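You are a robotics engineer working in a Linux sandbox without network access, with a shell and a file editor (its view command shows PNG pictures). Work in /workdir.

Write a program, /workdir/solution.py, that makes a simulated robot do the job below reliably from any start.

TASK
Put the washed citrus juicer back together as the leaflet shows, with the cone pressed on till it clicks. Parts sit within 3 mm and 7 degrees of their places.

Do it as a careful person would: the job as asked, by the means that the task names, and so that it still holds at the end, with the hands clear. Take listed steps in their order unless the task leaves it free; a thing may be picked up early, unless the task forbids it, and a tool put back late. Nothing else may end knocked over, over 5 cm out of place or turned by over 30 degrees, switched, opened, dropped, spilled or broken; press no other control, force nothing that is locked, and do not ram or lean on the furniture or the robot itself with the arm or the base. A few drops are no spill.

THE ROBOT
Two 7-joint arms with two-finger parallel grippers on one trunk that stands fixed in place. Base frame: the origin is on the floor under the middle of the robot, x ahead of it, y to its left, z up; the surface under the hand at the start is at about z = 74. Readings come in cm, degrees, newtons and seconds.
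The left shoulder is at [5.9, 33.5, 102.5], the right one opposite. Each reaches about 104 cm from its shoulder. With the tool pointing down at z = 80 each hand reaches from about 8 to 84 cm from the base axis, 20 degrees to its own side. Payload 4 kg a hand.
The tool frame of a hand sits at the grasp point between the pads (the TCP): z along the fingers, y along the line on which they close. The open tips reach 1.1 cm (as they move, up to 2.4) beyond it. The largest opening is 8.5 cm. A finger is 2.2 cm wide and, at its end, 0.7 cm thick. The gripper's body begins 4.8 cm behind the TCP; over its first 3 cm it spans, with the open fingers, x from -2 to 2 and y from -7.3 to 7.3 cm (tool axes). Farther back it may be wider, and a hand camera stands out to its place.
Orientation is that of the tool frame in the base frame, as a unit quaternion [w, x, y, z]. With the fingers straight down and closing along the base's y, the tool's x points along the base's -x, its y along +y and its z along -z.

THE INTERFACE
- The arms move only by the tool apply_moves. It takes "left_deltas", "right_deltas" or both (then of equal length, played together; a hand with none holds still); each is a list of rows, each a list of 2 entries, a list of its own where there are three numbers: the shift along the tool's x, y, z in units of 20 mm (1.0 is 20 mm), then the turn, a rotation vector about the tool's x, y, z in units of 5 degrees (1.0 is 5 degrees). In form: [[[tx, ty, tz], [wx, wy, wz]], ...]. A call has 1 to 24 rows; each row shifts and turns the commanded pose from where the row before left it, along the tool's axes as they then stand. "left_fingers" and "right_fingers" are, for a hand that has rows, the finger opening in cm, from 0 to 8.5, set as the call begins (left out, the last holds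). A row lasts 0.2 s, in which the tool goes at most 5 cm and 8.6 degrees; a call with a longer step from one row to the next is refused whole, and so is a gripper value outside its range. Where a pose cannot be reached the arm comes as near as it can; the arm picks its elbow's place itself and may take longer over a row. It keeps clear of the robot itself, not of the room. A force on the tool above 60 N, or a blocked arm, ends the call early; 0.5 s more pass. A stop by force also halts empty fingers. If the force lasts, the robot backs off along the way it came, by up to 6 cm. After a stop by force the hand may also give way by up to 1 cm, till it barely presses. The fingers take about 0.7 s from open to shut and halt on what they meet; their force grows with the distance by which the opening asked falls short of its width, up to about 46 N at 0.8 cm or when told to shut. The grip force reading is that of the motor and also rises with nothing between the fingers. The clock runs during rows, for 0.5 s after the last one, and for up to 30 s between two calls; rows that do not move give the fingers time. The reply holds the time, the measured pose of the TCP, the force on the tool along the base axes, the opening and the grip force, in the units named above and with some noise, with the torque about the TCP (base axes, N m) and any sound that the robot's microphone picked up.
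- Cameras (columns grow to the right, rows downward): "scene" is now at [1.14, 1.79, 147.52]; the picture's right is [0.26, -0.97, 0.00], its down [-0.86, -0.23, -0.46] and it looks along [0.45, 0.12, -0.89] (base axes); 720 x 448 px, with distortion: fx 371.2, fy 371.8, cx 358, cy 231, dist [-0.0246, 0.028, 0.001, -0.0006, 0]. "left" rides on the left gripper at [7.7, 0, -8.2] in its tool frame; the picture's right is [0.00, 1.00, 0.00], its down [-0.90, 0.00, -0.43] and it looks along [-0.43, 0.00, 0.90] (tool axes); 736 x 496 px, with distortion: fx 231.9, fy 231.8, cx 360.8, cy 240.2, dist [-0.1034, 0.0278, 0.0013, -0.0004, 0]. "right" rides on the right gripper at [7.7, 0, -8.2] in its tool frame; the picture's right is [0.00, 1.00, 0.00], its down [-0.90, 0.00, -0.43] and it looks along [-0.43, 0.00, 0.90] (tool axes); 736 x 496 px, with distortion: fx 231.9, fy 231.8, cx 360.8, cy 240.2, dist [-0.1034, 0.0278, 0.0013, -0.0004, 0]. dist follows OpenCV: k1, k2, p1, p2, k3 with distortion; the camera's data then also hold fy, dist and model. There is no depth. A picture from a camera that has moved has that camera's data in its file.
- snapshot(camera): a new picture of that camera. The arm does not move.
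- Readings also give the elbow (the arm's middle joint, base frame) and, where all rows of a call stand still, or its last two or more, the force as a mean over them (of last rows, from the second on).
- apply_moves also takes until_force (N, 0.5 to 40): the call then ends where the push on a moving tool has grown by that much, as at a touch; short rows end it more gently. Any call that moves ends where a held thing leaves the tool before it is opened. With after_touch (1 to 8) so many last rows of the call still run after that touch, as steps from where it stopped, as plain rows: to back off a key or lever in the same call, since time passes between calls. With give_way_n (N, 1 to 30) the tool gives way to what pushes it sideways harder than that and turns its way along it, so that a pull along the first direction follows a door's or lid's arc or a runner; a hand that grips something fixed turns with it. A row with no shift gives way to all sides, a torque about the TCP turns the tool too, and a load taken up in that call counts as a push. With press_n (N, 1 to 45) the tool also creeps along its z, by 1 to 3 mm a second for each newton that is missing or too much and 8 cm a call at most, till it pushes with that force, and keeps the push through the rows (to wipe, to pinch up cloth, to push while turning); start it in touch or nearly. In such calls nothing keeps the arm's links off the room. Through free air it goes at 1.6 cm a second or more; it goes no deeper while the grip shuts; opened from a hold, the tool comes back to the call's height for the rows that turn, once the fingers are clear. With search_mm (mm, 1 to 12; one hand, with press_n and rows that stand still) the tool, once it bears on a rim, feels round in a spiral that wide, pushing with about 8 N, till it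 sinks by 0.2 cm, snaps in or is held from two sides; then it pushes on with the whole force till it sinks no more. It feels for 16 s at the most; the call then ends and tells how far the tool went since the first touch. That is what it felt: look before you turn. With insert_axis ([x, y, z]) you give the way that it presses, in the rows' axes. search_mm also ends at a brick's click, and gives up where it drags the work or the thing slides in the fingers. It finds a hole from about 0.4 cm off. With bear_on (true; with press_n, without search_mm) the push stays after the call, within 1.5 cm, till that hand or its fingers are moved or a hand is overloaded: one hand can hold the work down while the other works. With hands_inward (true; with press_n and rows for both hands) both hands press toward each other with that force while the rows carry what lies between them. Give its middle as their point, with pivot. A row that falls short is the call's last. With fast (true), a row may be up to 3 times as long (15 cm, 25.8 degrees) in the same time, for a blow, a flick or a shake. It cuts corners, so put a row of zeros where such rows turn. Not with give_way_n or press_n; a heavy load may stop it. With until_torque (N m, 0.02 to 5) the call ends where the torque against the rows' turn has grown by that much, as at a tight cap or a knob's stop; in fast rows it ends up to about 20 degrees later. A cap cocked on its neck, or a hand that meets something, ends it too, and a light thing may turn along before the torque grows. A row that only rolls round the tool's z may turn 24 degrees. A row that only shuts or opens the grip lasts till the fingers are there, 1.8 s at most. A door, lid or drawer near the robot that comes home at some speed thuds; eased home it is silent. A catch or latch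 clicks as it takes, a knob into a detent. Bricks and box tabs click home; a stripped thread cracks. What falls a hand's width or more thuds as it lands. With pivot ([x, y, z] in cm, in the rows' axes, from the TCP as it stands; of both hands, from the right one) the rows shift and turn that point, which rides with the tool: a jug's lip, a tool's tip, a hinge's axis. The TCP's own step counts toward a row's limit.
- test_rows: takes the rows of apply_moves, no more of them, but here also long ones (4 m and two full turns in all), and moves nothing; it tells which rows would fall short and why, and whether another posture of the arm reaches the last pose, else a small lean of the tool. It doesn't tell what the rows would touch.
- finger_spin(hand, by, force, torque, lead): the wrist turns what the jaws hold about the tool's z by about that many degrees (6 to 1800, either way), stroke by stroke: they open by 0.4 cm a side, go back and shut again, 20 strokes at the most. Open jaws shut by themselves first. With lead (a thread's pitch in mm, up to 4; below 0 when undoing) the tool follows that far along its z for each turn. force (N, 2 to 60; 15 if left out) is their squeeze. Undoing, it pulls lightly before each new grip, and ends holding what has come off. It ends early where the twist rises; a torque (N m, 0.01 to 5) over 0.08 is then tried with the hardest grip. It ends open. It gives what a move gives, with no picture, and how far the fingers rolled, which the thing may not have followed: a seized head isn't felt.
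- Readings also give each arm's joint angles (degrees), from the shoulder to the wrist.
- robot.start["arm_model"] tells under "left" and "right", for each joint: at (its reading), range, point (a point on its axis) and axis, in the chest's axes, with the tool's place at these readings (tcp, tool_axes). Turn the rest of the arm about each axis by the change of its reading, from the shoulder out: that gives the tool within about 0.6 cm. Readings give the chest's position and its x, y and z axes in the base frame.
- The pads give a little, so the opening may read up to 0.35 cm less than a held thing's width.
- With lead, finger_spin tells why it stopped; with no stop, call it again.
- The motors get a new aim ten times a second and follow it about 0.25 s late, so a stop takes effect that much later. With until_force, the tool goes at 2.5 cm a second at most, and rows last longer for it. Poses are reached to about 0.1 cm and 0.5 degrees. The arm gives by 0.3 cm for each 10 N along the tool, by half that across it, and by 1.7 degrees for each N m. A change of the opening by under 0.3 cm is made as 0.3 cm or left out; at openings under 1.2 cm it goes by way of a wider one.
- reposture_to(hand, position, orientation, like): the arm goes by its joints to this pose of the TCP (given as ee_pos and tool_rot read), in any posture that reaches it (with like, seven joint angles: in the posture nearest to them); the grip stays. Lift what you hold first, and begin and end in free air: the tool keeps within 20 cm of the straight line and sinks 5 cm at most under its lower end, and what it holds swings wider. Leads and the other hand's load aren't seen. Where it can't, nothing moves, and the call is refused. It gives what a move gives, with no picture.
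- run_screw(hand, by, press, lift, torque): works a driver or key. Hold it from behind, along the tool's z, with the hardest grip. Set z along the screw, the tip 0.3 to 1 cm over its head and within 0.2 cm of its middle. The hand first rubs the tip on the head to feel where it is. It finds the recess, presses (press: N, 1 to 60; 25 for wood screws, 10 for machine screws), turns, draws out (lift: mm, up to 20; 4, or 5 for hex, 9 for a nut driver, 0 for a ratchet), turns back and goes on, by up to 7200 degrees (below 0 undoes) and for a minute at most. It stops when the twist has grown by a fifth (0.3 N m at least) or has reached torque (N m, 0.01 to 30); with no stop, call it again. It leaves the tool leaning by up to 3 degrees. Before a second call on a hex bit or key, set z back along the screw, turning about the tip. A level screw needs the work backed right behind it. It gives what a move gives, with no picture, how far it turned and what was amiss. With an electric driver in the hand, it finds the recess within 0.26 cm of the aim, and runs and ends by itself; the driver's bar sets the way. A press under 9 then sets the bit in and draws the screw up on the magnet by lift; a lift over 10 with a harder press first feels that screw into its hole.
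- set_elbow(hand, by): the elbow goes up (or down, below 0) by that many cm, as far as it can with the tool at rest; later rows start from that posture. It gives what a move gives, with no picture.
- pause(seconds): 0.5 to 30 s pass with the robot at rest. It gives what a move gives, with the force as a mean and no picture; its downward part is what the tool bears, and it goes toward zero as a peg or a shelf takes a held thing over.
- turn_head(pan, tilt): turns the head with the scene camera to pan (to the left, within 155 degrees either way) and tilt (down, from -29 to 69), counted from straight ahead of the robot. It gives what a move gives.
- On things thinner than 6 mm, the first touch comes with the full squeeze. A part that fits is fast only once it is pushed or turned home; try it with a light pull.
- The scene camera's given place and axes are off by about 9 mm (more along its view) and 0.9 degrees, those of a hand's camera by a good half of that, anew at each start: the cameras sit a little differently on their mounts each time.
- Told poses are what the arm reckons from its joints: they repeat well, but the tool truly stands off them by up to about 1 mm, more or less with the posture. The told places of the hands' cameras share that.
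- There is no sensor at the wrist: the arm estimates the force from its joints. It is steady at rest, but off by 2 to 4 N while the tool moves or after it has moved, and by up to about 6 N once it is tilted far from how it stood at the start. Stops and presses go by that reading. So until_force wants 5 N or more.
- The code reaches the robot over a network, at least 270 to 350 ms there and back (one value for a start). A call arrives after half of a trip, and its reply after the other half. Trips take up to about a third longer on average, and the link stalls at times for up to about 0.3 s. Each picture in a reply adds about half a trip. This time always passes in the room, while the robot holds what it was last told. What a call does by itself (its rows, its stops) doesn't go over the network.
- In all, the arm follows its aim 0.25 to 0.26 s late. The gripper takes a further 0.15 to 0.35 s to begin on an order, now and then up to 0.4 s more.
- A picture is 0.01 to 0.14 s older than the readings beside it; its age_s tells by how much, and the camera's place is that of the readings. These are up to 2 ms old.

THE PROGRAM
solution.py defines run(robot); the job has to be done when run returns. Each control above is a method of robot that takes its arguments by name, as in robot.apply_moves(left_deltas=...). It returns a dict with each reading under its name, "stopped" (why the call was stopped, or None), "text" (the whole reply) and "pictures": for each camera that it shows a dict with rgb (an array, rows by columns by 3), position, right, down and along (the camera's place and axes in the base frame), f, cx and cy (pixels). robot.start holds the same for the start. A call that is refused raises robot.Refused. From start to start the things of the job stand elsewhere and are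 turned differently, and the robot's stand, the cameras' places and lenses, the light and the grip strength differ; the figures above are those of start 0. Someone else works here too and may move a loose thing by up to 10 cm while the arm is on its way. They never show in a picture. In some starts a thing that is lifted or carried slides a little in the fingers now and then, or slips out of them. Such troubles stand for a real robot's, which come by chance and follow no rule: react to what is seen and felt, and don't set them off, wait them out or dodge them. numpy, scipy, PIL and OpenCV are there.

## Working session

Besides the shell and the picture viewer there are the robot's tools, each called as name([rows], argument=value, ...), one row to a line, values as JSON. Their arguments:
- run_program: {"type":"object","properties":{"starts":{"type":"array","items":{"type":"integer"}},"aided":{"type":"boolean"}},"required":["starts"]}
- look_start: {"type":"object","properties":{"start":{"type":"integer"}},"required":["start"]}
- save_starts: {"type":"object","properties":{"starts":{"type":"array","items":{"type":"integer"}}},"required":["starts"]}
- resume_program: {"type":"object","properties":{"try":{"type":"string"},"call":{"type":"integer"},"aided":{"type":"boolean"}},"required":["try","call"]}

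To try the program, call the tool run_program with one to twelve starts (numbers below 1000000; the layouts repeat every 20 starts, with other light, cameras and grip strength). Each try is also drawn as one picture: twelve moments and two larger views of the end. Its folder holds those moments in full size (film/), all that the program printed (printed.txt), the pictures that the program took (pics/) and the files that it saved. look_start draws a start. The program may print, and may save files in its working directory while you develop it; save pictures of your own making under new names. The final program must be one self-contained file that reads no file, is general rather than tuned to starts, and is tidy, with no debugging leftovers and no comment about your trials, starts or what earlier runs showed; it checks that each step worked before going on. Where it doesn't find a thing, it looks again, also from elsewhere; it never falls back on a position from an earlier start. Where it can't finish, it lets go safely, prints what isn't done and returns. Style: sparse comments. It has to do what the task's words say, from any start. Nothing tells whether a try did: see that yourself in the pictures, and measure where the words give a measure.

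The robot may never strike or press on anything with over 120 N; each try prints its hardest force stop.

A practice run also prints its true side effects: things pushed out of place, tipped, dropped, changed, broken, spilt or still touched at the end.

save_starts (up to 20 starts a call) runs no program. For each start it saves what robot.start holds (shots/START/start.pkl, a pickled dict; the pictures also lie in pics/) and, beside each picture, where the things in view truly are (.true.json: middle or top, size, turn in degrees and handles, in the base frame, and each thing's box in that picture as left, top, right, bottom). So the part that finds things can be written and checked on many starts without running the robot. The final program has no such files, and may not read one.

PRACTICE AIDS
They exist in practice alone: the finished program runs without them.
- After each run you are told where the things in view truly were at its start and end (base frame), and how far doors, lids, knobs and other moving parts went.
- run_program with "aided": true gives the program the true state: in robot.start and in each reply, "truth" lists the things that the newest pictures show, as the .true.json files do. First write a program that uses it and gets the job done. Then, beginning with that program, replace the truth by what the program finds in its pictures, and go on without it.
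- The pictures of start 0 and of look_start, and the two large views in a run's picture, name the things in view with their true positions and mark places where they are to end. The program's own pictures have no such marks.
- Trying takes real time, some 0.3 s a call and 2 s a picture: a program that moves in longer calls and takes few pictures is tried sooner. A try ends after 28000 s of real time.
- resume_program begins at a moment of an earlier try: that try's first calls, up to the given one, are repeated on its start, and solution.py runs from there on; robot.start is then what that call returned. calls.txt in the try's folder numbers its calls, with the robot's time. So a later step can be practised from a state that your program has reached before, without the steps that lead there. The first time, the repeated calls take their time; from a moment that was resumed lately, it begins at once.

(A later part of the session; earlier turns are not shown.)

```bash
cd /workdir && cat work/src/d_parts.py work/src/e_arm.py
```

```text
# ---------------------------------------------------------------- the parts

@dataclass
class Part:
    radius: float
    height: float
    proof: float            # the share of its outline that has to be found to trust a pose
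    seat: float = 0.0       # its underside above the table, when in place
    pinch: float = 0.0      # how high up the pads take it
    offset: float = 0.0     # how far from its axis
    depth: float = 0.0      # how far beyond the TCP
    lowest: float = 0.0     # how far down the finger tips may go
    width: float = 0.0      # the opening when it is held
    opening: float = 0.0    # the opening to come down with
    lean: int = 0           # how far the hand may lean from its axis
    peek: float = 0.0       # how far aside it is held for the camera to see the stack


PARTS = {
    "base": Part(7.2, 7.8, 0.5),
    "spindle": Part(0.9, 8.8, 0.4, 6.2, 4.1, 0.0, 0.9, 1.8, 1.67, 4.0, 90, 2.0),
    "jug": Part(7.0, 6.8, 0.28, 6.2, 4.4, 0.0, 1.2, 0.7, 3.04, 4.6, 20, 7.0),
    "strainer": Part(7.05, 3.0, 0.5, 12.0, 2.3, 6.85, 1.75, 1.65, 0.4, 2.5, 0, 7.0),
    "cone": Part(2.85, 5.2, 0.5, 12.8, 1.2, 0.0, 1.2, 0.25, 5.58, 7.3, 70, 4.0),
    "cover": Part(6.6, 7.7, 0.42, 13.4, 6.9, 0.0, 1.2, 5.9, 2.38, 5.0, 30, 7.0),
}

# A part's frame stands at the middle of its underside; the jug's x points along its handle.
SHAPES = {
    "base": [("light", rings((7.0, 7.0), (7.14, 4.05))), ("dark", rings((1.11, 7.8), (1.11, 6.3), n=24))],
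    "spindle": [("dark", rings((0.37, 0.06), (0.54, 0.25), (0.55, 1.8), n=24)),
                ("dark", rings((0.8, 1.8), (0.8, 6.5), n=24)),
                ("dark", rings((0.53, 6.5), (0.53, 8.47), (0.38, 8.8), n=24))],
    "jug": [("glint", rings((6.82, 6.8))), ("shade", rings((6.52, 6.8))), ("glint", rings((6.13, 0.45))),
            ("glint", rings((1.54, 5.58), n=24)), ("shade", rings((1.23, 5.58), n=24)),
            ("red", rod(0.59, (7.2, 5.9), (9.3, 5.85))), ("red", rod(0.59, (9.9, 5.2), (9.9, 2.4))),
            ("red", rod(0.59, (7.2, 1.65), (9.35, 1.8)))],
    "strainer": [("red", rings((7.03, 3.0), (6.96, 0.9), (5.75, 0))), ("gap", rings((1.01, 0.36), n=24))],
    "cone": [("either", rings((2.74, 0), (2.83, 0.4), (2.83, 1), (2.72, 2), (2.39, 3), (1.95, 3.8), (1.42, 4.5),
                              (0.83, 5), (0.3, 5.2), n=36))],
    "cover": [("red", rings((1.16, 5.9), (1.16, 7.5), (1.06, 7.7), n=24)),
              ("glint", rings((6.4, 0), (6.6, 2), (6.5, 3.5), (5.95, 4.5), (5.06, 5.4)))],
}

# What surrounds an upright part's axis: (colour, height, inner radius, outer radius, share wanted).
LOOKS = {
    "base": [("bright", 6.6, 3.0, 6.6, 0.95), ("dull", 7.4, 0, 0.7, 0.9), ("dull", 7.0, 8.5, 10, 0.4)],
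    "spindle": [("wood", 1.6, 1.5, 2.7, 0.8), ("grey", 1.6, 4.8, 5.8, 0.95)],
    "jug": [("rim", 6.8, 6.5, 6.85, 0.8), ("orange", 4.5, 7.5, 11, 0.012), ("grey", 3.0, 0, 6.0, 0.7)],
    "strainer": [("orange", 2.4, 5.6, 6.8, 0.98), ("orange", 0.4, 3.0, 5.0, 0.3), ("other", 3.0, 7.6, 9.0, 0.95)],
    "cone": [("cream", 2.0, 0, 2.6, 0.98), ("grey", 2.0, 3.8, 4.8, 0.9)],
    "cover": [("peach", 7.0, 0, 1.1, 0.98), ("grey", 6.5, 2.3, 4.5, 0.98)],
}

# For finding a stray part: (colour, core points, their depth under its surface, most tilt, share of outline wanted).
CORES = {
    "spindle": ("black", np.outer([4.4, 0.4, 1.4, 2.4, 3.4, 5.4, 6.4, 7.4, 8.4], UP), 0.8, 180, 0.62),
    "jug": ("orange", np.array([(9.9, 0, 3.8), (9.7, 0, 5.4), (9.7, 0, 2.2), (8.5, 0, 5.9), (8.5, 0, 1.7),
                                (7.3, 0, 5.9), (7.3, 0, 1.7)]), 0.6, 40, 0.42),
    "strainer": ("orange", rings((6.6, 1.8), n=20), 1.2, 60, 0.6),
    "cone": ("cream", np.vstack([2 * UP, 4 * UP, rings((1.8, 1), (1.4, 2.8), n=6)]), 1.0, 180, 0.7),
    "cover": ("peach", np.outer([6.8, 6.3, 7.3], UP), 1.1, 35, 0.42),
}


@cache
def body(name):
    return np.vstack([points[::3] for _, points in SHAPES[name]])


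def middle(name):
    return PARTS[name].height / 2 * UP


def colour_mask(rgb, colour):
    r, g, b = np.moveaxis(rgb, -1, 0)
    warm, light, yellow = (r - b) / (r + 0.15), rgb.mean(axis=-1), g / (r + 1e-3)
    if colour == "rim":
        return np.clip((light - cv2.GaussianBlur(light, (0, 0), 1.5)) / 0.02, -1, 1) * (warm < 0.3)
    if colour == "black":
        return (light < 0.6 * cv2.morphologyEx(light, cv2.MORPH_CLOSE, np.ones((25, 25)))) & (warm < 0.2)
    orange = (warm > 0.48) & (yellow > 0.33) & (yellow < 0.66)
    bright = (light > 1.15) & (warm > 0.04) & (warm < 0.4)
    return {"orange": orange, "other": ~orange, "bright": bright, "dull": ~bright,
            "peach": (warm > 0.28) & (yellow > 0.33) & (yellow < 0.8),
            "wood": (warm > 0.28) & (yellow > 0.66) & (yellow < 0.88),
            "cream": (warm > 0.11) & (warm < 0.36) & (yellow > 0.84) & (light > 0.55),
            "grey": (warm < 0.11) & (light > 0.35) & (light < 1.9)}[colour]


def candidates(name, view, z):
    """Places where an upright part with its underside at z may stand, with scores, the best first."""
    cell = 0.25
    x, y = np.mgrid[12:80:cell, -42:66:cell]
    smooth = cv2.GaussianBlur(view.rgb, (0, 0), 0.7)
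    score = np.ones(x.shape)
    for colour, height, inner, outer, wanted in LOOKS[name]:
        uv = view.project(np.stack([x, y, np.full(x.shape, z + height)], -1)).astype(np.float32)
        seen = view.sees(uv).astype(np.float32)
        mask = colour_mask(cv2.remap(smooth, uv, None, cv2.INTER_LINEAR), colour) * seen
        n = int(outer / cell)
        radius = cell * np.hypot(*np.mgrid[-n:n + 1, -n:n + 1])
        ring = ((radius >= inner) & (radius <= outer)).astype(np.float32)
        hits, area = (cv2.filter2D(m, -1, ring / ring.sum(), borderType=cv2.BORDER_CONSTANT) for m in (mask, seen))
        share = hits / np.maximum(area, 0.6) / wanted
        score *= np.clip(share, 0, 1) * (1 + 0.01 * np.clip(share, 0, 2))
    found = []
    while len(found) < 4 and score.max() > 0.3:
        k = np.unravel_index(score.argmax(), score.shape)
        found.append((score[k], np.array([x[k], y[k], z])))
        score[np.hypot(x - x[k], y - y[k]) < 4] = 0
    return found


def handle_heading(view, place):
    angles = np.arange(0, 360, 3)
    handle = np.vstack([points[::6] for _, points in SHAPES["jug"][-3:]]) * (1, 0.5, 1)
    uv = view.project(np.array([Pose(place, turn(a * UP))(handle) for a in angles])).astype(np.float32)
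    hits = colour_mask(cv2.remap(view.rgb, uv, None, cv2.INTER_LINEAR), "orange")
    return angles[hits.mean(axis=1).argmax()]


def sightings(name, view, z, known=None):
    """Upright poses of a part whose colours and outline both match the view, the best first."""
    found = []
    slack = view.camera.slack
    starts = [(score, place, False) for score, place in candidates(name, view, z)]
    for score, place, rough in starts + ([(0.4, np.r_[known.p[:2], z], True)] if known else []):
        pose = Pose(place, turn(UP * handle_heading(view, place)) if name == "jug" else None)
        pixels = view.focal[0] / length(place - view.pose().p)
        reach = [2 * pixels] * rough + [pixels, 0.5 * pixels, 2.5, 1.5]
        pose, (share,) = fit(SHAPES[name], pose, [view], [1, 1, slack, slack, slack, 5 * (name == "jug")], reach,
                             floor=hidden_below(name, pose))
        if score * share > 0.2:
            found.append((score * share, Pose([*pose.p[:2], z], turn(UP * heading(pose.R[:, 0])))))
    return sorted(found, key=lambda f: -f[0])


def lumps(name, views, place):
    """Rough poses of any tilt that put a part's coloured core where the views agree on that colour."""
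    colour, core, thickness, tilt, _ = CORES[name]
    cell, corner = 0.4, np.array([place[0] - 22, place[1] - 22, TABLE])
    grid = corner + cell * np.moveaxis(np.indices((110, 110, 56)), 0, -1)
    votes = np.zeros(grid.shape[:3])
    for view in views:
        uv = view.project(grid)
        seen = view.sees(uv)
        column, row = np.round(uv[seen]).astype(int).T
        votes[seen] += np.where(colour_mask(view.rgb, colour)[row, column], 1, -1)
    solid = np.pad(votes >= 2, 1)
    labels = label(solid)[0][solid]
    if not len(labels):
        return []

    def filled(points):
        index = np.clip(np.round((points - corner) / cell).astype(int) + 1, 0, np.array(solid.shape) - 1)
        return solid[index[..., 0], index[..., 1], index[..., 2]].mean(axis=-1)

    rng = np.random.default_rng(0)
    shell = core[rng.integers(len(core), size=200)] + Rotation.random(200, rng).apply((thickness + 1) * UP)
    shell = shell[length(shell[:, None] - core).min(axis=1) > thickness + 0.7][:40]
    turns = Rotation.random(20000, rng).as_matrix()
    turns = turns[turns[:, 2, 2] > np.cos(np.radians(tilt))][:800]
    sizes = np.bincount(labels)[labels]
    chance = np.minimum(sizes, 60) / sizes
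    rough = []
    for anchor in rng.choice(corner + cell * (np.argwhere(solid) - 1), 500, p=chance / chance.sum()):
        places = anchor - turns @ core[0]
        inside, outside = (filled(places[:, None] + points @ turns.mT) for points in (core, shell))
        score = inside * (1 - outside)
        rough.append((score.max(), Pose(places[score.argmax()], turns[score.argmax()])))
    found = []
    for _, pose in sorted(rough, key=lambda r: -r[0]):
        if len(found) < 16 and pose(body(name))[:, 2].min() > TABLE - 1.5 and not any(alike(pose, f) for f in found):
            found.append(pose)
    return found


def alike(a, b):
    return length(a.p - b.p) < 1.5 and a.axis @ b.axis > 0.97


def confirmed(name, views, starts):
    """The poses, fitted from these starts, whose outline shows in most of the views, the best first."""
    if name == "spindle":
        starts = starts + [pose.turned(180 * pose.R[:, 0], pose(middle(name))) for pose in starts]
    found = []
    for start in starts:
        pose, shares = fit(SHAPES[name], start, views, [1, 1, 1, 10, 10, 10], (10, 6, 3, 1.5),
                           Pose(start(middle(name))), hidden_below(name, start))
        if pose.tilt < 140:
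            sunk = max(TABLE - pose(body(name))[:, 2].min(), 0)
            found.append((np.mean(sorted(shares)[-3:]), pose.shifted(sunk * UP)))
    found.sort(key=lambda f: -f[0])
    note("   found", name, *[fmt(s) + err(name, p) for s, p in found[:3]])  #DEV
    return [pose for share, pose in found[:1] if share > CORES[name][-1]]


def hidden_below(name, pose):
    """A standing spindle has its foot out of sight."""
    return pose.p[2] + 1.7 if name == "spindle" and pose.tilt < 10 else 0.0


# ---------------------------------------------------------------- the arm

SHOULDER = np.array([5.9, 33.5, 102.5])
UPPER_ARM, FOREARM, WRIST = 42.0, 40.0, 31.0
REST = Pose([38, 26, 110], pointing(90))
PARKED = [36, -48, 110]
STILL = [[0.0, 0.0, 0.0], [0.0, 0.0, 0.0]]


class Missed(Exception):
    """A step went wrong and can be tried again."""


class Dropped(Missed):
    pass


class Stuck(Missed):
    def __init__(self, goal):
        super().__init__("the arm could not get there")
        self.goal = goal


class Unfinished(Exception):
    pass


def posture(hand):
    """With the elbow up: the wrist's bearing and distance, its bend, and the hand's roll (0 to 360)."""
    wrist = hand.p - WRIST * hand.axis - SHOULDER
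    distance, side = length(wrist), level(heading(wrist) + 90)
    droop = np.arccos(np.clip((distance ** 2 + FOREARM ** 2 - UPPER_ARM ** 2) / (2 * distance * FOREARM), -1, 1))
    forearm = turn(side * np.degrees(droop)) @ wrist / distance
    hinge = np.cross(forearm, hand.axis)
    hinge = (hinge * np.copysign(1, hinge @ side) + 0.1 * side) @ hand.R
    return heading(wrist), distance, np.degrees(np.arccos(forearm @ hand.axis)), (90 + heading(hinge) - 180) % 360


def strain(hand):
    """Grows as a pose nears the arm's limits; over 10 it is hardly reached."""
    _, distance, bend, roll = posture(hand)
    over = np.array([(36 - distance) / 2.5, (distance - 66) / 3.5, (bend - 90) / 7, (abs(roll - 180) - 125) / 15])
    return np.sum(np.maximum(over, 0) ** 2) + 0.3 * abs(roll - 180) / 180


def swing_twist(R):
    _, _, z, w = Rotation.from_matrix(R @ DOWN).as_quat()
    yaw = np.degrees(2 * np.arctan2(z, w))
    return turn_vector(R @ DOWN @ turn(-yaw * UP)), yaw


def frames_between(start, end, count, spin=None):
    """Orientations that change the hand's lean and its spin about the vertical evenly."""
    (swing, yaw), (swing_to, yaw_to) = swing_twist(start), swing_twist(end)
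    spin = wrap(yaw_to - yaw) if spin is None else spin
    return [turn(swing + f * (swing_to - swing)) @ pointing(yaw + f * spin) for f in np.linspace(0, 1, count + 1)]


class Arm:
    def __init__(self, robot, side):
        self.robot, self.side, self.state = robot, side, robot.start
        self.aim = self.pose
        self.holding = None
        self.sounds = ""

    def read(self, key):
        return self.state[f"{self.side}_{key}"]

    @property
    def pose(self):
        w, x, y, z = self.read("tool_rot")
        return Pose(self.read("ee_pos"), Rotation.from_quat([x, y, z, w]).as_matrix())

    def take(self, reply):
        self.state = reply
        self.sounds += str(reply.get("heard") or "")
        if reply["stopped"]:
            self.aim = self.pose
        if self.holding and self.read("opening") < 0.35 * self.holding:
            self.holding = None
            raise Dropped
        return reply["stopped"]

    def send(self, rows, fingers=None, **options):
        options[self.side + "_deltas"] = rows
        if fingers is not None:
            options[self.side + "_fingers"] = float(fingers)
        return self.take(self.robot.apply_moves(**options))

    def set_fingers(self, opening):
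        self.holding = None
        self.send([STILL], opening)

    def press(self, rows, **options):
        self.send(rows, insert_axis=(-self.pose.R[2]).tolist(), **options)
        self.aim = self.pose

    def rows_to(self, goal, step):
        """Rows from the aim to goal that turn the hand the way its last joint has room for."""
        (swing, yaw), (swing_to, yaw_to) = swing_twist(self.aim.R), swing_twist(goal.R)
        spin, shift = wrap(yaw_to - yaw), goal.p - self.aim.p
        if self.side == "left" and (abs(spin) > 15 or length(shift[:2]) > 8):
            bearing, _, _, roll = posture(goal)
            needed = bearing + roll - posture(self.aim)[0] - (180 - self.read("joint angles")[6])
            spin = needed + wrap(spin - needed)
        count = int(np.ceil(max(length(shift) / step, (abs(spin) + length(swing_to - swing)) / 8, 1)))
        frames = frames_between(self.aim.R, goal.R, count, spin)
        return [[(shift @ a / count / 2).tolist(), (turn_vector(a.T @ b) / 5).tolist()]
                for a, b in zip(frames, frames[1:])]

    def move(self, goal, step=4.0, fingers=None, touch=None):
        """Goes to goal in a straight line. With touch (a force), tells whether it met something first."""
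        options = {"until_force": touch} if touch else {}
        for _ in range(3):
            rows = self.rows_to(goal, step) + [STILL]
            self.aim, stop = goal, None
            while rows and not stop:
                stop, rows = self.send(rows[:24], fingers, **options), rows[24:]
            if not stop or "left the tool" not in stop:
                break
        if stop and touch and "force" in stop:
            return True
        miss = length(self.pose.p - goal.p) + 0.1 * angle_between(self.pose, goal)
        if miss > 0.4:
            self.aim = self.pose
        if miss > 1.2:
            note("short", goal.p, self.pose.p, miss, self.read("joint angles"), stop)  #DEV
            raise Stuck(goal)
        return False

    def lower(self, goal, point, heights):
        """Comes down to these heights over goal, each time trimming the hand's error at a point of the
        tool frame. Tells whether it met something."""
        self.move(goal.shifted((heights[0] + 0.45) * UP), step=1.5)
        for height in heights:
            error = (self.aim(point) - self.pose(point)) * (1, 1, 0)
            self.aim = self.aim.shifted(-0.8 * error)
            if self.move(goal.shifted(height * UP), step=0.4, touch=7):
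                return True
        return False

    def rise(self, z):
        if z > self.aim.p[2] + 0.05:
            self.move(Pose([*self.aim.p[:2], z], self.aim.R), step=2.0 if self.holding else 3.0)

    def straighten(self):
        """Takes up the elbow-up posture in free air, with the last joint in the middle of its range."""
        self.rise(106)
        bearing, _, bend, roll = posture(REST)
        x, y, z, w = Rotation.from_matrix(REST.R).as_quat()
        self.take(self.robot.reposture_to(hand=self.side, position=REST.p.tolist(), orientation=[w, x, y, z],
                                          like=[-bearing, 10, 0, 90, 0, bend, 180 - roll]))
        self.aim = self.pose


def hand_spheres(opening):
    """Centres and radii that cover the hand and wrist, in the tool frame; four tips, then four knuckles first."""
    y = opening / 2
    spheres = np.array([(x, s * (y + 0.35), finger_reach(opening) - 0.5, 0.5) for x in (-0.7, 0.7) for s in (-1, 1)]
                       + [(0, s * (y + 1.3), z, 1.8) for z in (-3.3, -6) for s in (-1, 1)]
                       + [(8.3, 0, -9.5, 2.9), (5, 0, -12, 3), (0, 0, -9, 4.2), (0, 0, -14, 5),
                          (6.5, -3, -15.5, 2.4), (6.5, 3, -15.5, 2.4), (0, 0, -21, 6), (0, 0, -31, 7)])
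    return spheres[:, :3], spheres[:, 3]


def grip_on(name, pose, twist, lean):
    """The hand's pose that pinches a part, turned about its axis by twist and leaning from it by lean."""
    part = PARTS[name]
    R = pointing(twist, lean)
    hand = Pose(part.pinch * UP + part.offset * R[:, 1] - part.depth * R[:, 2], R)
    tips = [(x, 0, finger_reach(part.width)) for x in (-1.1, 1.1)]
    hand = pose @ hand.shifted(UP * max(0, part.lowest - hand(tips)[:, 2].min()))
    return hand.shifted(UP * max(0, pose(body(name))[:, 2].min() + 0.15 - hand(tips)[:, 2].min()))
```

```bash
cd /workdir && cat work/src/f_bench.py
```

```text
# ---------------------------------------------------------------- room on the table

class Bench:
    """Where the parts stand, and what room that leaves the hand."""

    def __init__(self):
        self.poses = {}
        self.stacked = ["base"]
        self.holder = None
        self.patch = None
        self.failed = []

    def put(self, name, pose):
        if name in self.stacked and name in self.poses:
            shift = (pose.p - self.poses[name].p) * (1, 1, 0)
            self.poses.update({other: self.poses[other].shifted(shift) for other in self.stacked})
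        else:
            self.poses[name] = pose

    def mark_patch(self):
        """Between the robot and the parts nothing tall stands; around that patch something may."""
        rims = [pose(rings((PARTS[name].radius, 0), n=12)) for name, pose in self.poses.items()]
        self.patch = ConvexHull(np.vstack(rims + [SHOULDER, SHOULDER * (1, 0, 1)])[:, :2]).equations

    def cylinders(self, without):
        """Upright cylinders (x, y, radius, top) that cover the things."""
        found = [[*self.holder[:2], 4.0, TABLE + 2]] if self.holder is not None else []
        for name, pose in self.poses.items():
            if name != without:
                top = pose(body(name))[:, 2].max()
                found.append([*pose.p[:2], PARTS[name].radius, top])
                if name == "jug":
                    found.append([*pose([9, 0, 0])[:2], 1.7, top])
        return np.array(found)

    def top(self, without):
        return self.cylinders(without)[:, 3].max()

    def stack_top(self):
        return max(TABLE + PARTS[name].seat + PARTS[name].height for name in self.stacked)

    def effort(self, hand, opening, cylinders, fingers=True):
        """How hard a pose is for the arm, and how near it takes the hand to things."""
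        centres, radii = hand_spheres(opening)
        centres = hand(centres)
        wide = length(centres[:, None, :2] - cylinders[:, :2]) - cylinders[:, 2]
        high = centres[:, 2:] - cylinders[:, 3]
        gaps = np.where((wide > 0) & (high > 0), np.hypot(wide, high), np.maximum(wide, high)) - radii[:, None]
        gaps = np.r_[gaps[0 if fingers else 8:].ravel(), (centres[:, 2] - radii - TABLE)[4:]]
        outside = (centres[:, :2] @ self.patch[:, :2].T + self.patch[:, 2]).max(axis=1) + radii
        outside -= 0.6 * np.maximum(centres[:, 2] - TABLE - 10, 0)
        outside[centres[:, 2] - radii > TABLE + 28] = 0
        return (strain(hand) + 4 * np.sum(np.maximum(1.2 - gaps, 0) ** 2)
                + 0.04 * np.sum(np.maximum(outside, 0) ** 2))

    def seat(self, name, yaw=0):
        return Pose([*self.poses["base"].p[:2], TABLE + PARTS[name].seat], turn(yaw * UP))

    def handle_yaw(self):
        """The jug's handle points to the right, or as near to that as leaves the loose parts free."""
        def cost(yaw):
            handle = self.seat("jug", yaw)([9, 0, 0])
            gaps = [length((pose.p - handle)[:2]) - PARTS[name].radius - 1.5 for name, pose in self.poses.items()
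                    if name != "jug" and name not in self.stacked]
            return abs(yaw + 90) / 30 + sum(max(1.5 - gap, 0) ** 2 * 4 for gap in gaps)
        return min(range(-200, -40, 5), key=cost)

    def plan_grip(self, name, now):
        part, cylinders = PARTS[name], self.cylinders(name)
        seat = self.seat(name, self.handle_yaw() if name == "jug" else 0)
        options = []
        for lean in range(-min(part.lean, 20), part.lean + 1, 10):
            placing = {twist: self.effort(grip_on(name, seat, twist, lean), part.width, cylinders, fingers=False)
                       for twist in range(0, 360, 10)}
            for twist in placing:
                grip = grip_on(name, self.poses[name], twist, lean)
                slant = 180 - grip.tilt
                if slant < 65:
                    cost = (self.effort(grip, part.opening, cylinders) + 0.001 * (lean ** 2 + slant ** 2)
                            + (placing[twist] if name == "jug" else min(placing.values()))
                            + 100 * grip.R[2, 1] ** 2 + 0.002 * angle_between(grip, now)
                            + sum(2 * np.exp(-(angle_between(grip, old) / 30) ** 2) for old in self.failed))
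                    options.append((cost, grip))
        if not options:
            raise Unfinished(f"the {name} lies so that the hand cannot take it")
        cost, grip = min(options, key=lambda option: option[0])
        note("   plan", name, cost, posture(grip), "lean", 180 - grip.tilt)  #DEV
        return grip

    def plan_yaw(self, name, held, now):
        """The turn of the held part on the stack that is easiest on the hand."""
        if name == "jug":
            return self.handle_yaw()
        cylinders = self.cylinders(name)

        def cost(yaw):
            hand = self.seat(name, yaw) @ held.inverse()
            return self.effort(hand, PARTS[name].width, cylinders, fingers=False) + 0.002 * angle_between(hand, now)
        return min(range(0, 360, 10), key=cost)
```

```bash
cd /workdir && cat work/src/h_job.py
```

```text
# ---------------------------------------------------------------- the job

ORDER = ["spindle", "jug", "strainer", "cone", "cover"]
GUIDES = {"spindle": "base", "jug": "base", "strainer": "base", "cone": "strainer", "cover": "strainer"}
PLAY = {"jug": 0.2, "strainer": 0.2, "cover": 0.3}
CLEARANCE = 1.8


class Job:
    def __init__(self, robot):
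        self.robot = robot
        self.arm = Arm(robot, "left")
        self.bench = Bench()
        self.hand_camera, self.head_camera = (Camera(robot.start["pictures"][k]) for k in ("left", "scene"))
        self.name = None
        self.held = None
        self.clicked = False

    # ---- getting about

    def travel(self, over, fingers=None, z=0.0):
        """Goes to a pose above the given one, high enough to pass over everything."""
        arm = self.arm
        centres, radii = hand_spheres(arm.read("opening") if fingers is None else fingers)
        if arm.holding:
            load = self.held(body(self.name))
            centres, radii = np.vstack([centres, load]), np.r_[radii, np.zeros(len(load))]
        hang = max(np.max(radii - centres @ R[2]) for R in frames_between(arm.aim.R, over.R, 4))
        floor = self.bench.top(self.name if arm.holding else None) + CLEARANCE + hang
        arm.rise(floor)
        arm.move(Pose([*over.p[:2], max(floor, z)], over.R), 2.5 if arm.holding else 4.0, fingers)

    def look(self):
        picture = self.robot.snapshot(camera="left")["pictures"]["left"]
        return View(picture, self.hand_camera, self.arm.pose.p, self.arm.read("opening"))

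    def overview(self):
        return View(self.robot.snapshot(camera="scene")["pictures"]["scene"], self.head_camera)

    # ---- finding things

    def level_of(self, name):
        return TABLE + (PARTS[name].seat if name in self.bench.stacked else 0.4 * (name == "spindle"))

    def standing(self, name, pose):
        return pose.tilt < 4 and abs(pose.p[2] - self.level_of(name)) < 0.5

    def track(self, name, view, reach):
        """Refines a standing part's pose. One view can only confirm that of a stray part."""
        known = self.bench.poses[name]
        spread = [0.6, 0.6, 0.1, 0.7, 0.7, 4 * (name == "jug")]
        pose, (share,) = fit(SHAPES[name], known, [view], spread, reach, floor=hidden_below(name, known))
        note("   track", name, share, err(name, pose))  #DEV
        if self.standing(name, known):
            return pose if share > PARTS[name].proof else None
        return known if share > 0.75 * PARTS[name].proof and length(pose.p - known.p) < 0.9 else None

    def spot(self, name, view):
        """A part's pose, if the view shows it near where it was or plainly elsewhere."""
        known = self.bench.poses.get(name)
        if known and not self.standing(name, known):
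            return self.track(name, view, (8, 4, 2.5, 1.5))
        for score, pose in sightings(name, view, self.level_of(name), known):
            near = known is not None and length((pose.p - known.p)[:2]) < 4
            if score > (0.2 if near else 0.55):
                note("   spot", name, score, err(name, pose))  #DEV
                return pose
        return None

    def refresh(self, view):
        for name in ORDER:
            known = self.bench.poses.get(name)
            if name not in self.bench.stacked + [self.name] and (not known or length(known.p - view.hand.p) < 36):
                if pose := self.spot(name, view):
                    self.bench.put(name, pose)

    def hunt(self, name, place):
        """Looks at a place from four sides for a part that stands or lies there."""
        bench, views = self.bench, []
        height = max(TABLE + 22, bench.stack_top() + PARTS[name].height + 6)
        for roll in (60, 140, 220, 300):
            yaw = heading(np.r_[place, 0] - SHOULDER) + roll
            with suppress(Stuck):
                self.travel(Pose(np.r_[place, 0] - 2 * level(yaw), pointing(yaw)), z=height)
                views.append(self.look())
        upright = sorted((found for view in views for found in sightings(name, view, self.level_of(name))),
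                         key=lambda found: -found[0])
        if name in bench.stacked or len(views) < 2:
            return [pose for score, pose in upright[:1] if score > 0.5]
        on_top = [bench.seat(name, handle_heading(view, bench.seat(name).p)).shifted(0.4 * k * UP)
                  for k, view in enumerate(views)]
        return confirmed(name, views, [pose for _, pose in upright[:3]] + on_top + lumps(name, views, place))

    def guesses(self, name):
        """Poses that a part may have: the last one seen, then what other views suggest."""
        known = self.bench.poses.get(name)
        if known:
            yield known
            note("HUNT", name)  #DEV
            yield from self.hunt(name, known.p[:2])
        note("SEARCH", name)  #DEV
        self.travel(REST, z=REST.p[2])
        for _, pose in sightings(name, self.overview(), self.level_of(name))[:2]:
            yield pose
        for place in [(42, 12), (42, 38), (42, -10)]:
            yield from self.hunt(name, place)

    def survey(self):
        other = Arm(self.robot, "right")
        other.rise(PARKED[2])
        other.move(Pose(PARKED, other.aim.R))
        self.arm.straighten()
        view = self.overview()
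        for name in PARTS:
            for score, pose in sightings(name, view, self.level_of(name))[:1]:
                note("survey", name, score, err(name, pose))  #DEV
                self.bench.put(name, pose)
        for guess in self.guesses("base"):
            self.bench.put("base", guess)
            with suppress(Stuck):
                if self.calibrate() or self.calibrate():
                    self.bench.mark_patch()
                    return
        raise Unfinished("the motor base was not found")

    def calibrate(self):
        """Looks at the base from four sides to learn how the hand camera sits on its mount."""
        views = []
        for roll, back, height in [(40, 1, 16), (130, 4, 13), (220, -3, 18), (300, 2, 14)]:
            known = self.bench.poses["base"]
            yaw = heading(known.p - SHOULDER) + roll
            self.travel(Pose(known.p + back * level(yaw), pointing(yaw)), z=TABLE + height)
            views.append(self.look())
            pose = self.spot("base", views[-1])
            if pose is None:
                return False
            self.bench.put("base", pose)
            if len(views) > 1 and length(pose.p - known.p) > 2.5:
                note("MOVED base")  #DEV
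                return False
        pose, shares = fit(SHAPES["base"], pose, views, [1, 1, 0, 0, 0, 0], (16, 10, 6, 3, 1.5, 1.5), calibrate=True)
        note("calibrated", self.hand_camera.mount, shares, err("base", pose))  #DEV
        np.save("mount.npy", self.hand_camera.mount)  #DEV
        if min(shares) < 0.5:
            self.hand_camera.mount[:] = 0
            return False
        self.hand_camera.slack = 0.15
        self.bench.put("base", pose)
        for view in views:
            self.refresh(view)
        return True

    # ---- taking a part

    def reach_for(self, name):
        """Brings the open hand down around a part. Gives None if it is not there, False if it has to be redone."""
        arm, bench = self.arm, self.bench
        self.travel(bench.plan_grip(name, arm.aim), PARTS[name].opening, TABLE + 21)
        view = self.look()
        pose = self.spot(name, view)
        if pose is None:
            return None
        bench.put(name, pose)
        self.refresh(view)
        grip = bench.plan_grip(name, arm.aim)
        self.travel(grip, z=arm.aim.p[2])
        if arm.move(grip.shifted(6 * UP), step=2.0, touch=10):
            return False
        closer = self.track(name, self.look(), (12, 6, 3, 1.5))
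        if closer is None or length(closer.p - pose.p) > 1.5:
            return False
        bench.put(name, closer)
        grip = grip.shifted(closer.p - pose.p)
        arm.move(grip.shifted(4.5 * UP), step=1.0)
        if arm.move(grip, step=1.0, touch=8) and arm.pose.p[2] > grip.p[2] + 0.3:
            note("TOUCHED", name, arm.pose.p - grip.p)  #DEV
            bench.failed.append(grip)
            return False
        last = self.track(name, self.look(), (6, 3, 1.5))
        return last is not None and length(last.p - closer.p) < 0.5

    def pick(self, name):
        arm, bench, part = self.arm, self.bench, PARTS[name]
        for guess in self.guesses(name):
            bench.put(name, guess)
            for _ in range(3):
                there = self.reach_for(name)
                if there is not False:
                    break
                note("AGAIN", name)  #DEV
            if there:
                break
        else:
            raise Unfinished(f"the {name} was not found")
        arm.set_fingers(0)
        note("   shut", name, arm.read("opening"))  #DEV
        if abs(arm.read("opening") - part.width) > 0.25:
            bench.failed.append(arm.pose)
            arm.set_fingers(part.opening)
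            raise Missed(f"the {name} did not lie right between the fingers")
        arm.holding = part.width
        self.held = arm.pose.inverse() @ bench.poses[name]
        self.held.p[1] -= self.held(part.pinch * UP)[1] + part.offset
        if name == "spindle" and bench.holder is None:
            bench.holder = bench.poses[name].p

    def measure_held(self, view):
        """Finds how the part lies in the fingers, allowing for a slide if that fits clearly better."""
        pieces, pose = SHAPES[self.name], view.hand @ self.held
        pads = view.hand @ Pose([0, 0, PARTS[self.name].depth])
        firm, (share,) = fit(pieces, pose, [view], [0.12, 0.04, 0.12, 0.5, 0.7, 0.5], frame=pads)
        slides = [fit(pieces, pose.shifted(-drop * UP), [view], [0.3, 0.05, 0.4, 0.7, 3.0, 0.7], (12, 6, 3, 1.5), pads)
                  for drop in (0, 0.6, 1.2, 1.8, 2.4)]
        slid, (other,) = max(slides, key=lambda slide: slide[1])
        note("   held", self.name, share, err(self.name, firm), other, err(self.name, slid), "prior", err(self.name, pose))  #DEV
        self.held = view.hand.inverse() @ (slid if other > share + 0.1 else firm)
        view.hide((view.hand @ self.held)(body(self.name)))

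    # ---- putting it on the stack

    def find_stack(self, view):
        """Places the stack by the piece that guides the held part, if it is where it was."""
        guide = GUIDES[self.name]
        known = self.bench.poses[guide]
        pieces = SHAPES[guide] if self.name in ("spindle", "cone") else SHAPES[guide][:1]
        if self.name == "strainer":
            pieces = pieces + [("dark", points + PARTS["spindle"].seat * UP) for _, points in SHAPES["spindle"][1:]]
        pose, (share,) = fit(pieces, known, [view], [0.4, 0.4, 0.03, 0, 0, 0], (10, 6, 3, 1.5))
        note("   stack", guide, share, err(guide, pose), "shift", pose.p - known.p)  #DEV
        if share > 0.45 and length(pose.p - known.p) < 1.0:
            self.bench.put(guide, pose)
            return True
        return False

    def line_up(self):
        """Carries the part over the stack and returns the hand's pose that seats it."""
        bench, name = self.bench, self.name
        mark = "strainer" if "strainer" in bench.stacked else "base"
        for guess in self.guesses(mark):
            bench.put(mark, guess)
            for _ in range(2):
                yaw = bench.plan_yaw(name, self.held, self.arm.aim)
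                goal = bench.seat(name, yaw) @ self.held.inverse()
                self.travel(goal.shifted(PARTS[name].peek * level(heading(goal(self.held.p) - goal(LENS.p)))))
                view = self.look()
                self.measure_held(view)
                if self.find_stack(view):
                    return bench.seat(name, yaw) @ self.held.inverse()
                pose = self.spot(mark, view)
                if pose is None:
                    break
                note("MOVED stack")  #DEV
                bench.put(mark, pose)
        raise Unfinished("the juicer was not found again")

    def excess(self):
        """How far above its seat the held part is."""
        return (self.arm.pose @ self.held).p[2] - TABLE - PARTS[self.name].seat

    def seated(self):
        if abs(self.excess()) > 0.35:
            self.measure_held(self.look())
        return abs(self.excess()) < 0.4

    def sink(self, goal):
        """Lowers the held part onto the stack till it bears on something."""
        arm, part = self.arm, PARTS[self.name]
        entry = self.bench.stack_top() + 0.3 - TABLE - part.seat
        stops = [h for h in (2.4, 1.9, 1.2, 0.5) if h < entry - 0.4 and part.radius > 5]
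        touched = arm.lower(goal, self.held.p, [entry + 0.45, entry, *stops, -0.9])
        note("   sink", touched, self.excess(), (arm.pose.p - goal.p)[:2], arm.read("wrist_force"))  #DEV
        if not touched:
            raise Missed("the part met nothing to sit on")

    def twist(self, angle, **options):
        """Turns the held part about the vertical while pressing it down."""
        arm, count = self.arm, int(abs(angle) / 3) + 2
        arm.press([[[0, 0, 0], (arm.pose.R[2] * angle / count / 5).tolist()]] * count,
                  pivot=self.held.p.tolist(), **options)
        note("   twist", angle, self.excess(), swing_twist(arm.pose.R)[1], str(arm.state["stopped"])[:40])  #DEV

    def key_spindle(self):
        """Turns the hexagon till it drops in and bears, then back to the middle of its play."""
        cylinders, axis = self.bench.cylinders("spindle"), self.bench.poses["base"].p
        way = min((1, -1), key=lambda w: self.bench.effort(self.arm.aim.turned(66 * w * UP, axis), 2, cylinders, False))
        first, sunk = self.arm.pose, max(self.excess() - 0.4, 0.4)
        for _ in range(6):
            self.twist(way * 24, press_n=10, until_torque=0.15)
            if self.excess() < sunk or angle_between(self.arm.pose, first) > 62:
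                break
        self.twist(-5 * way, press_n=14)
        if 0.3 < self.excess() < sunk:
            self.twist(-3 * way, press_n=18)
            self.twist(3 * way, press_n=18)

    def place(self, name):
        arm = self.arm
        goal = self.line_up()
        arm.sounds = ""
        self.sink(goal)
        if name == "spindle":
            self.key_spindle()
        seated = self.seated()
        if not seated and name != "strainer":
            arm.press([STILL] * 2, press_n=9, search_mm=4)
            note("FEEL", name, self.excess(), str(arm.state["stopped"])[25:90])  #DEV
            if name == "spindle":
                self.key_spindle()
            seated = self.seated()
        if not seated:
            raise Missed(f"the {name} did not go down to its seat")
        self.bench.put(name, self.bench.seat(name, heading((arm.pose @ self.held).R[:, 0])))
        arm.set_fingers(PARTS[name].width + 1.4)

    def seen_on_stack(self, name, view, proof):
        seat = self.bench.poses[name]
        pose, (share,) = fit(SHAPES[name], seat, [view], [0.3, 0.3, 0, 0, 0, 4 * (name == "jug")],
                             floor=hidden_below(name, seat))
        note("   on stack", name, share, err(name, pose))  #DEV
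        return pose if share > proof else None

    def off_axis(self, name, pose, view):
        """Notes where a part sits relative to the spindle's axis, and tells how far from it that is."""
        bench = self.bench
        centre = "cone" if "cone" in bench.stacked else "spindle"
        bench.put(centre, self.seen_on_stack(centre, view, 0.3) or pose)
        bench.poses[name] = pose
        note("   off", name, (pose.p - bench.poses[centre].p)[:2])  #DEV
        return length((pose.p - bench.poses[centre].p)[:2])

    def check(self, name, leeway):
        """Looks whether the part that was let go sits in its place."""
        bench, hand = self.bench, self.arm.aim
        for over in (hand, Pose(hand.p, pointing(heading(hand.p - SHOULDER) + 120))):
            self.travel(over)
            view = self.look()
            if pose := self.seen_on_stack(name, view, PARTS[name].proof):
                break
        else:
            raise Missed(f"the {name} is not seen in its place")
        note("check", name)  #DEV
        if name in PLAY and self.off_axis(name, pose, view) > PLAY[name] + leeway:
            raise Missed(f"the {name} sits off the axis")
        bench.stacked.append(name)
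        bench.put(name, pose)

    def push_tip(self):
        """Pushes on the cone's tip with shut fingers, harder and harder till it clicks."""
        arm, bench = self.arm, self.bench
        tip = np.r_[bench.poses["cone"].p[:2], bench.stack_top() + finger_reach(0)]
        hand = Pose(tip, pointing(heading(tip - SHOULDER) + 180))
        self.travel(hand, 0)
        if arm.move(hand.shifted(-0.9 * UP), step=0.4, touch=7) and abs(arm.pose.p[2] - tip[2]) < 0.6:
            idle = arm.read("wrist_force")[2] - 2
            for _ in range(12):
                push = arm.read("wrist_force")[2] - idle
                if "snap" in arm.sounds or push > 50 or arm.pose.p[2] < tip[2] - 1:
                    break
                drift = (arm.pose.p - tip) * (1, 1, 0)
                goal = arm.aim.shifted(-0.6 * drift - UP * np.clip((54 - push) / 25, 0.15, 0.35))
                rows, arm.aim = arm.rows_to(goal, 0.12), goal
                if arm.send(rows):
                    break
                note("   press", arm.pose.p - tip, arm.read("wrist_force"), arm.sounds)  #DEV
        arm.move(hand.shifted(2 * UP), step=1.0)
        return "snap" in arm.sounds

    def press_cone(self):
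        self.clicked = self.push_tip()
        if not self.clicked:
            note("NO CLICK")  #DEV
            for pose in self.hunt("strainer", self.bench.poses["strainer"].p[:2])[:1]:
                self.bench.put("strainer", pose)
                self.clicked = self.push_tip()
        self.arm.move(self.arm.aim.shifted(3 * UP), fingers=PARTS["cover"].opening)
        view = self.look()
        if pose := self.seen_on_stack("strainer", view, 0.3):
            self.off_axis("strainer", pose, view)

    def expect_fallen(self, name):
        """Takes a part that has left the fingers to be right below them, on the table or on the stack."""
        bench, place = self.bench, (self.arm.pose @ self.held).p[:2]
        over_stack = length(place - bench.poses["base"].p[:2]) < PARTS["base"].radius + PARTS[name].radius - 1
        bench.put(name, Pose([*place, bench.stack_top() if over_stack else self.level_of(name)]))
        self.arm.take(self.robot.pause(seconds=2))

    def add(self, name):
        self.name, self.bench.failed = name, []
        reason, checks = "", 0
        for _ in range(8):
            try:
                if not self.arm.holding:
                    self.pick(name)
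                self.place(name)
                checks += 1
                return self.check(name, 0.1 * (checks - 1))
            except Dropped:
                reason = f"the {name} slipped from the fingers"
                note("DROPPED", name, self.arm.pose.p, self.arm.sounds)  #DEV
                self.expect_fallen(name)
            except Missed as miss:
                reason = str(miss)
                note("MISSED", name, reason)  #DEV
                if isinstance(miss, Stuck):
                    self.bench.failed.append(miss.goal)
                    self.arm.straighten()
        raise Unfinished(reason)

    def withdraw(self):
        """Sets down what is still held where it was taken from, and moves the hand clear."""
        arm = self.arm
        if arm.holding:
            with suppress(Missed):
                back = self.bench.poses[self.name] @ self.held.inverse()
                self.travel(back)
                arm.move(back.shifted(-UP), step=0.5, touch=7)
                arm.set_fingers(PARTS[self.name].width + 1.4)
        with suppress(Missed):
            self.travel(REST, z=REST.p[2])


def run(robot):
    job = Job(robot)
    try:
        job.survey()
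        for name in ORDER:
            job.add(name)
            if name == "cone":
                job.press_cone()
    except (Missed, Unfinished, robot.Refused) as reason:
        print(f"Stopped: {reason}.")
    job.withdraw()
    left = [name for name in ORDER if name not in job.bench.stacked]
    if left:
        print("Not in place:", ", ".join(left) + ".")
    if not job.clicked:
        print("The cone was not heard to click.")
```

```bash
cd /workdir && cat work/devwrap.py work/res.py work/t22.py work/tl.py work/ed.py work/lg.sh work/dev.py; ls runs | tail -30; ls
```

```text
import pickle, builtins, time, traceback
KEY = dict(base='motor', spindle='drive', jug='juice jug', strainer='strainer', cone='cone', cover='dust cover')
TR = {}; SPY = []
def fmt(a):
    if isinstance(a, (str, bool, type(None), np.bool_)): return str(a)
    a = np.asarray(a, float)
    return '%.2f' % a if a.ndim == 0 else '[' + ' '.join('%.2f' % v for v in a.ravel()) + ']'
def note(*a):
    t = ' '.join(fmt(x) for x in a)
    with open('log.txt', 'a') as f: f.write('%3d %5.1f %s\n' % (SPY[0].n, SPY[0].last['t'], t))
    if t[:3].isupper() and t[0] != ' ': builtins.print(t[:110])
def err(name, pose):
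    t = TR.get(name)
    if not t: return ''
    c = pose([1.35 * (name == 'jug'), 0, PARTS[name].height / 2])
    return 'e' + fmt(c - t['centre']) + 't%.1f/%d' % (pose.tilt, t['tilt'])
class Spy:
    def __init__(s, r): s.r = r; s.start = s.last = r.start; s.Refused = r.Refused; s.n = 0; s.calls = 0
    def __getattr__(s, k):
        def call(**kw):
            r = getattr(s.r, k)(**kw); s.calls += 1
            if k == 'snapshot':
                s.n += 1; TR.clear()
                for t in r.get('truth') or []:
                    for n, w in KEY.items():
                        if w in t['name']: TR[n] = t
                cam = kw['camera']; tag = [f.name for f in traceback.extract_stack()][-3]
                pickle.dump(dict(pic=r['pictures'][cam], r={a: b for a, b in r.items() if a != 'pictures'}, cam=cam, settled=True, call=s.calls,
                                 last={a: b for a, b in s.last.items() if a != 'pictures'}), open(f'snap_{s.n:02d}_{tag}.pkl', 'wb'))
            else:
                s.last = r
                if r.get('heard'): note('   heard', str(r['heard']))
            return r
        return call
_run = run
def run(robot):
    SPY[:] = [Spy(robot)]; t = time.process_time()
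    _run(SPY[0])
    note('end cpu', time.process_time() - t, 'calls', SPY[0].calls)
# end state from the last aided snapshot of each run
import sys,glob,pickle,numpy as np
KEY=dict(base='motor',spindle='drive',jug='juice jug',strainer='strainer',cone='cone',cover='dust cover')
Z=dict(spindle=84.6,jug=83.6,strainer=87.5,cone=89.3,cover=91.2)
for run in sorted(sum((glob.glob('/workdir/runs/'+p) for p in sys.argv[1:]),[]),key=lambda r:(r.split('/')[-1][:3],int(r.split('start')[-1]))):
    T={}
    for f in sorted(glob.glob(run+'/snap*'),key=lambda f:int(f.split('snap_')[1].split('_')[0]))[-3:]:
        for t in pickle.load(open(f,'rb'))['r'].get('truth') or []:
            for n,w in KEY.items():
                if w in t['name']: T[n]=t
    o=[]
    for n in Z:
        if n not in T or 'base' not in T: o.append(n[:3]+' ?'); continue
        c=np.array(T[n]['centre'])-np.r_[T['base']['centre'][:2],Z[n]]
        if n=='jug': c[:2]-=1.35*np.array([np.cos(np.radians(T[n]['yaw'])),np.sin(np.radians(T[n]['yaw']))])
        o.append('%s %.2f%s%s'%(n[:3],np.hypot(*c[:2]),' dz%.1f'%c[2] if abs(c[2])>.05 else '',' t%d'%T[n]['tilt'] if T[n]['tilt'] else '')+(' hex%+d'%((T[n]['yaw']-T['base']['yaw']+30)%60-30) if n=='spindle' else ''))
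    L=open(run+'/log.txt').read()
    print(run.split('/')[-1],' | '.join(o),'snap' if 'heard snap' in L else 'NOSNAP')
exec(open('/workdir/work/dev.py').read())
import re
R={}
runs=sum((sorted(glob.glob('runs/'+p)) for p in sys.argv[1:]),[])
for run in runs:
    L=open(run+'/log.txt').read().splitlines()
    snap=lambda n:pickle.load(open(glob.glob(f'{run}/snap_{n:02d}_*')[0],'rb'))
    vec=lambda s:np.array([float(x) for x in s.split()])
    cur={}
    for l in L:
        n=int(l.split()[0])
        if m:=re.search(r'held (\w+) ([\d.]+) e\[(.*?)\]\S* ([\d.]+) e\[(.*?)\]\S* prior e\[(.*?)\]',l):
            if 'line_up' in glob.glob(f'{run}/snap_{n:02d}_*')[0]:
                y=swing_twist(qm(snap(n)['last']['left_tool_rot']))[1]
                cur=dict(held=vec(m[3] if float(m[4])<=float(m[2])+.1 else m[5])[:2],prior=vec(m[6])[:2],y=y)
        elif m:=re.search(r'stack \w+ [\d.]+ e\[(.*?)\]',l): cur['stack']=vec(m[1])[:2]
        elif m:=re.search(r'sink True \S+ \[(.*?)\]',l): cur['sink']=vec(m[1])
        elif (m:=re.search(r'(?i)check (\w+)',l)) and cur:
            T={k:t for t in snap(n)['r']['truth'] for k,w in KEY.items() if w in t['name']}
            name=m[1]
            if 'base' not in T or name not in T: continue
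            c=np.array(T[name]['centre'][:2])-T['base']['centre'][:2]
            if name=='jug': c-=1.35*level(T[name]['yaw'])[:2]
            cur['final']=c
            if 'stack' in cur: cur['aim']=cur['stack']-cur['held']
            F=np.array([level(cur['y'])[:2],level(cur['y']+90)[:2]])
            for k in ('prior','held','stack','aim','sink','final'):
                if k in cur: R.setdefault((name,k),[]).append(np.r_[F@cur[k],cur[k]])
            cur={}
for name in ORDER:
    for k in ('prior','held','stack','aim','sink','final'):
        E=np.array(R[name,k]); print(f'{name:9s}{k:6s} n={len(E)} fwd/left mean',E.mean(0)[:2],'sd',E.std(0)[:2],' x/y mean',E.mean(0)[2:],'sd',E.std(0)[2:])
import sys,glob,pickle,numpy as np
KEY=dict(base='motor',spindle='drive',jug='juice jug',strainer='strainer',cone='cone',cover='dust cover')
for run in sys.argv[1:]:
  print(run); old=None
  for f in sorted(glob.glob('/workdir/runs/'+run+'/snap*'),key=lambda f:int(f.split('snap_')[1].split('_')[0])):
    T={n:t for t in pickle.load(open(f,'rb'))['r']['truth'] for n,w in KEY.items() if w in t['name']}
    if 'base' not in T: continue
    o='base %s '%T['base']['centre'][:2]
    for n in ('jug','strainer','cone','cover'):
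        if n in T:
            c=np.array(T[n]['centre'][:2])-T['base']['centre'][:2]
            if n=='jug': c-=1.35*np.array([np.cos(np.radians(T[n]['yaw'])),np.sin(np.radians(T[n]['yaw']))])
            if np.hypot(*c)<1.5: o+='%s %.2f %.2f t%d | '%(n[:3],*c,T[n]['tilt'])
    if o!=old and ('check' in f or 'line' in f): print(' ',f.split('snap_')[1][:-4],o); old=o
S='/workdir/work/src/'
def sub(f,a,b):
    import glob
    f=glob.glob(S+f+'*')[0]; s=open(f).read(); assert s.count(a)==1,(f,a,s.count(a)); open(f,'w').write(s.replace(a,b))
#!/bin/bash
# lg.sh run pattern
grep -E "$2" /workdir/runs/$1/log.txt | cut -c1-${3:-170} | sed 's/^\( *[0-9]*\) *[0-9.]* */\1 /'
import sys,glob,pickle,json,os
def note(*a): pass
for f in sorted(glob.glob('/workdir/work/src/*.py')): exec(compile(open(f).read(),f,'exec'))
np.set_printoptions(precision=2,suppress=True,linewidth=170)
KEY=dict(base='motor',spindle='drive',jug='juice jug',strainer='strainer',cone='cone',cover='dust cover',holder='holder')
def qm(q): return Rotation.from_quat([q[1],q[2],q[3],q[0]]).as_matrix()
_c={}
def cams(run):
    if run not in _c:
        d={}
        for c in ('left','scene'):
            j=json.load(open(f'{run}/pics/000_{c}.json')); j['rgb']=cv2.imread(f'{run}/pics/000_{c}.png')[...,::-1]
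            d[c]=Camera(j)
        if os.path.exists(run+'/mount.npy'): d['left'].mount[:]=np.load(run+'/mount.npy')
        _c[run]=d
    return _c[run]
def camtcp(pic): return (Pose(pic['position'],np.array([pic[k] for k in ('right','down','along')]).T)@LENS.inverse()).p
def views(pat):
    out=[]
    for f in sorted(glob.glob(pat)):
        d=pickle.load(open(f,'rb')); l=d['last']; run=os.path.dirname(f)
        if d['cam']=='right': continue
        v=View(d['pic'],cams(run)[d['cam']],l['left_ee_pos'] if d['cam']=='left' and d.get('settled') else None if d['cam']!='left' else camtcp(d['pic']),l['left_opening'])
        v.name=f; v.last=l; v.truth=d['r'].get('truth') or []; v.raw=d['pic']['rgb']; v.cam=d['cam']; out.append(v)
    return out
HH=dict(base=7.8,spindle=8.8,jug=6.8,strainer=3.0,cone=5.2,cover=7.7,holder=2.0)
def true(v,name):
    t=[t for t in v.truth if KEY[name] in t['name']]
    if not t: return None
    t=t[0]; c=np.array(t['centre'],float); c[2]-=HH[name]/2
    if abs(c[2]-74)<0.11: c[2]=74
    if name=='jug': c-=1.35*level(t['yaw'])
    p=Pose(c,turn(t['yaw']*UP)); p.t=t; return p
def draw(v,items,size=460,g=0.7,box=None,mask=False,label=''):
    im=(255*(np.asarray(v.raw)/255)**g).astype(np.uint8)[...,::-1].copy()
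    if mask: im[v.hidden>0]=im[v.hidden>0]//2+np.array([0,60,0],np.uint8)
    P=[]
    for pieces,pose in items:
        for ch,pts in pieces: P.append(outline(v,pose,pts,70)[1])
    if box is None:
        al=np.clip(np.vstack(P),0,[735,495]); c=(al.max(0)+al.min(0))/2; h=(al.max(0)-al.min(0)).max()/2+10
    else: c=np.array(box[:2],float); h=box[2]
    s=size/(2*h); M=np.array([[s,0,size/2-s*c[0]],[0,s,size/2-s*c[1]]])
    im=cv2.warpAffine(im,M,(size,size),flags=cv2.INTER_CUBIC)
    cols=[(0,255,0),(255,0,0),(0,0,255),(255,255,0),(255,0,255),(0,255,255)]
    for k,uv in enumerate(P):
        for u in uv@M[:,:2].T+M[:,2]:
            if abs(u).max()<3000: cv2.circle(im,tuple(np.round(u*16).astype(int)),14,cols[k%6],-1,cv2.LINE_AA,4)
    cv2.putText(im,(v.name.split('/')[-2][-7:]+' '+v.name.split('/')[-1][5:-4]+' '+label),(4,14),0,0.45,(0,255,255),1)
    return im
def tile(ims,cols,out):
    H=max(i.shape[0] for i in ims); W=max(i.shape[1] for i in ims)
    M=np.zeros((H*((len(ims)+cols-1)//cols),W*cols,3),np.uint8)
    for k,i in enumerate(ims): M[k//cols*H:k//cols*H+i.shape[0],k%cols*W:k%cols*W+i.shape[1]]=i
    cv2.imwrite(out,M)
RUNS=[r for r in sorted(glob.glob('/workdir/runs/01[01]_start*')) if not r.endswith(('t1','t10'))]
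def heldname(v):
    o=v.last['left_opening']
    for n in ORDER:
        if abs(o-PARTS[n].width)<0.15: return n
def lineups(name,pat='runs/01[2-9]_*/snap*line_up.pkl'):
    return [v for v in views(pat) if v.cam=='left' and heldname(v)==name and true(v,name) is not None]
def fwd(v,e):
    y=swing_twist(v.hand.R)[1]; return np.array([e@level(y),e@level(y+90),e[2]])
def mid(name,p): return p([0,0,PARTS[name].height/2])
def stat(tag,E):
    E=np.array(E); print(f'{tag:28s} n={len(E)} mean',E.mean(0),'sd',E.std(0),'min',E.min(0),'max',E.max(0))
def iviews(pat):
    for f in sorted(glob.glob(pat)): yield from views(f)
def fmt(a): return '%.2f'%a
def err(*a): return ''
017_start19
017_start20
017_start21
017_start22
017_start23
017_start24
017_start25
017_start26
017_start27
017_start28
017_start29
017_start30
018_start42
018_start44
018_start46
018_start48
018_start52
018_start53
019_start42
019_start44
019_start46
019_start47
019_start50
019_start59
020_start45
020_start50
020_start51
020_start55
020_start57
020_start59
pics
runs
shots
solution.py
start0
work
```

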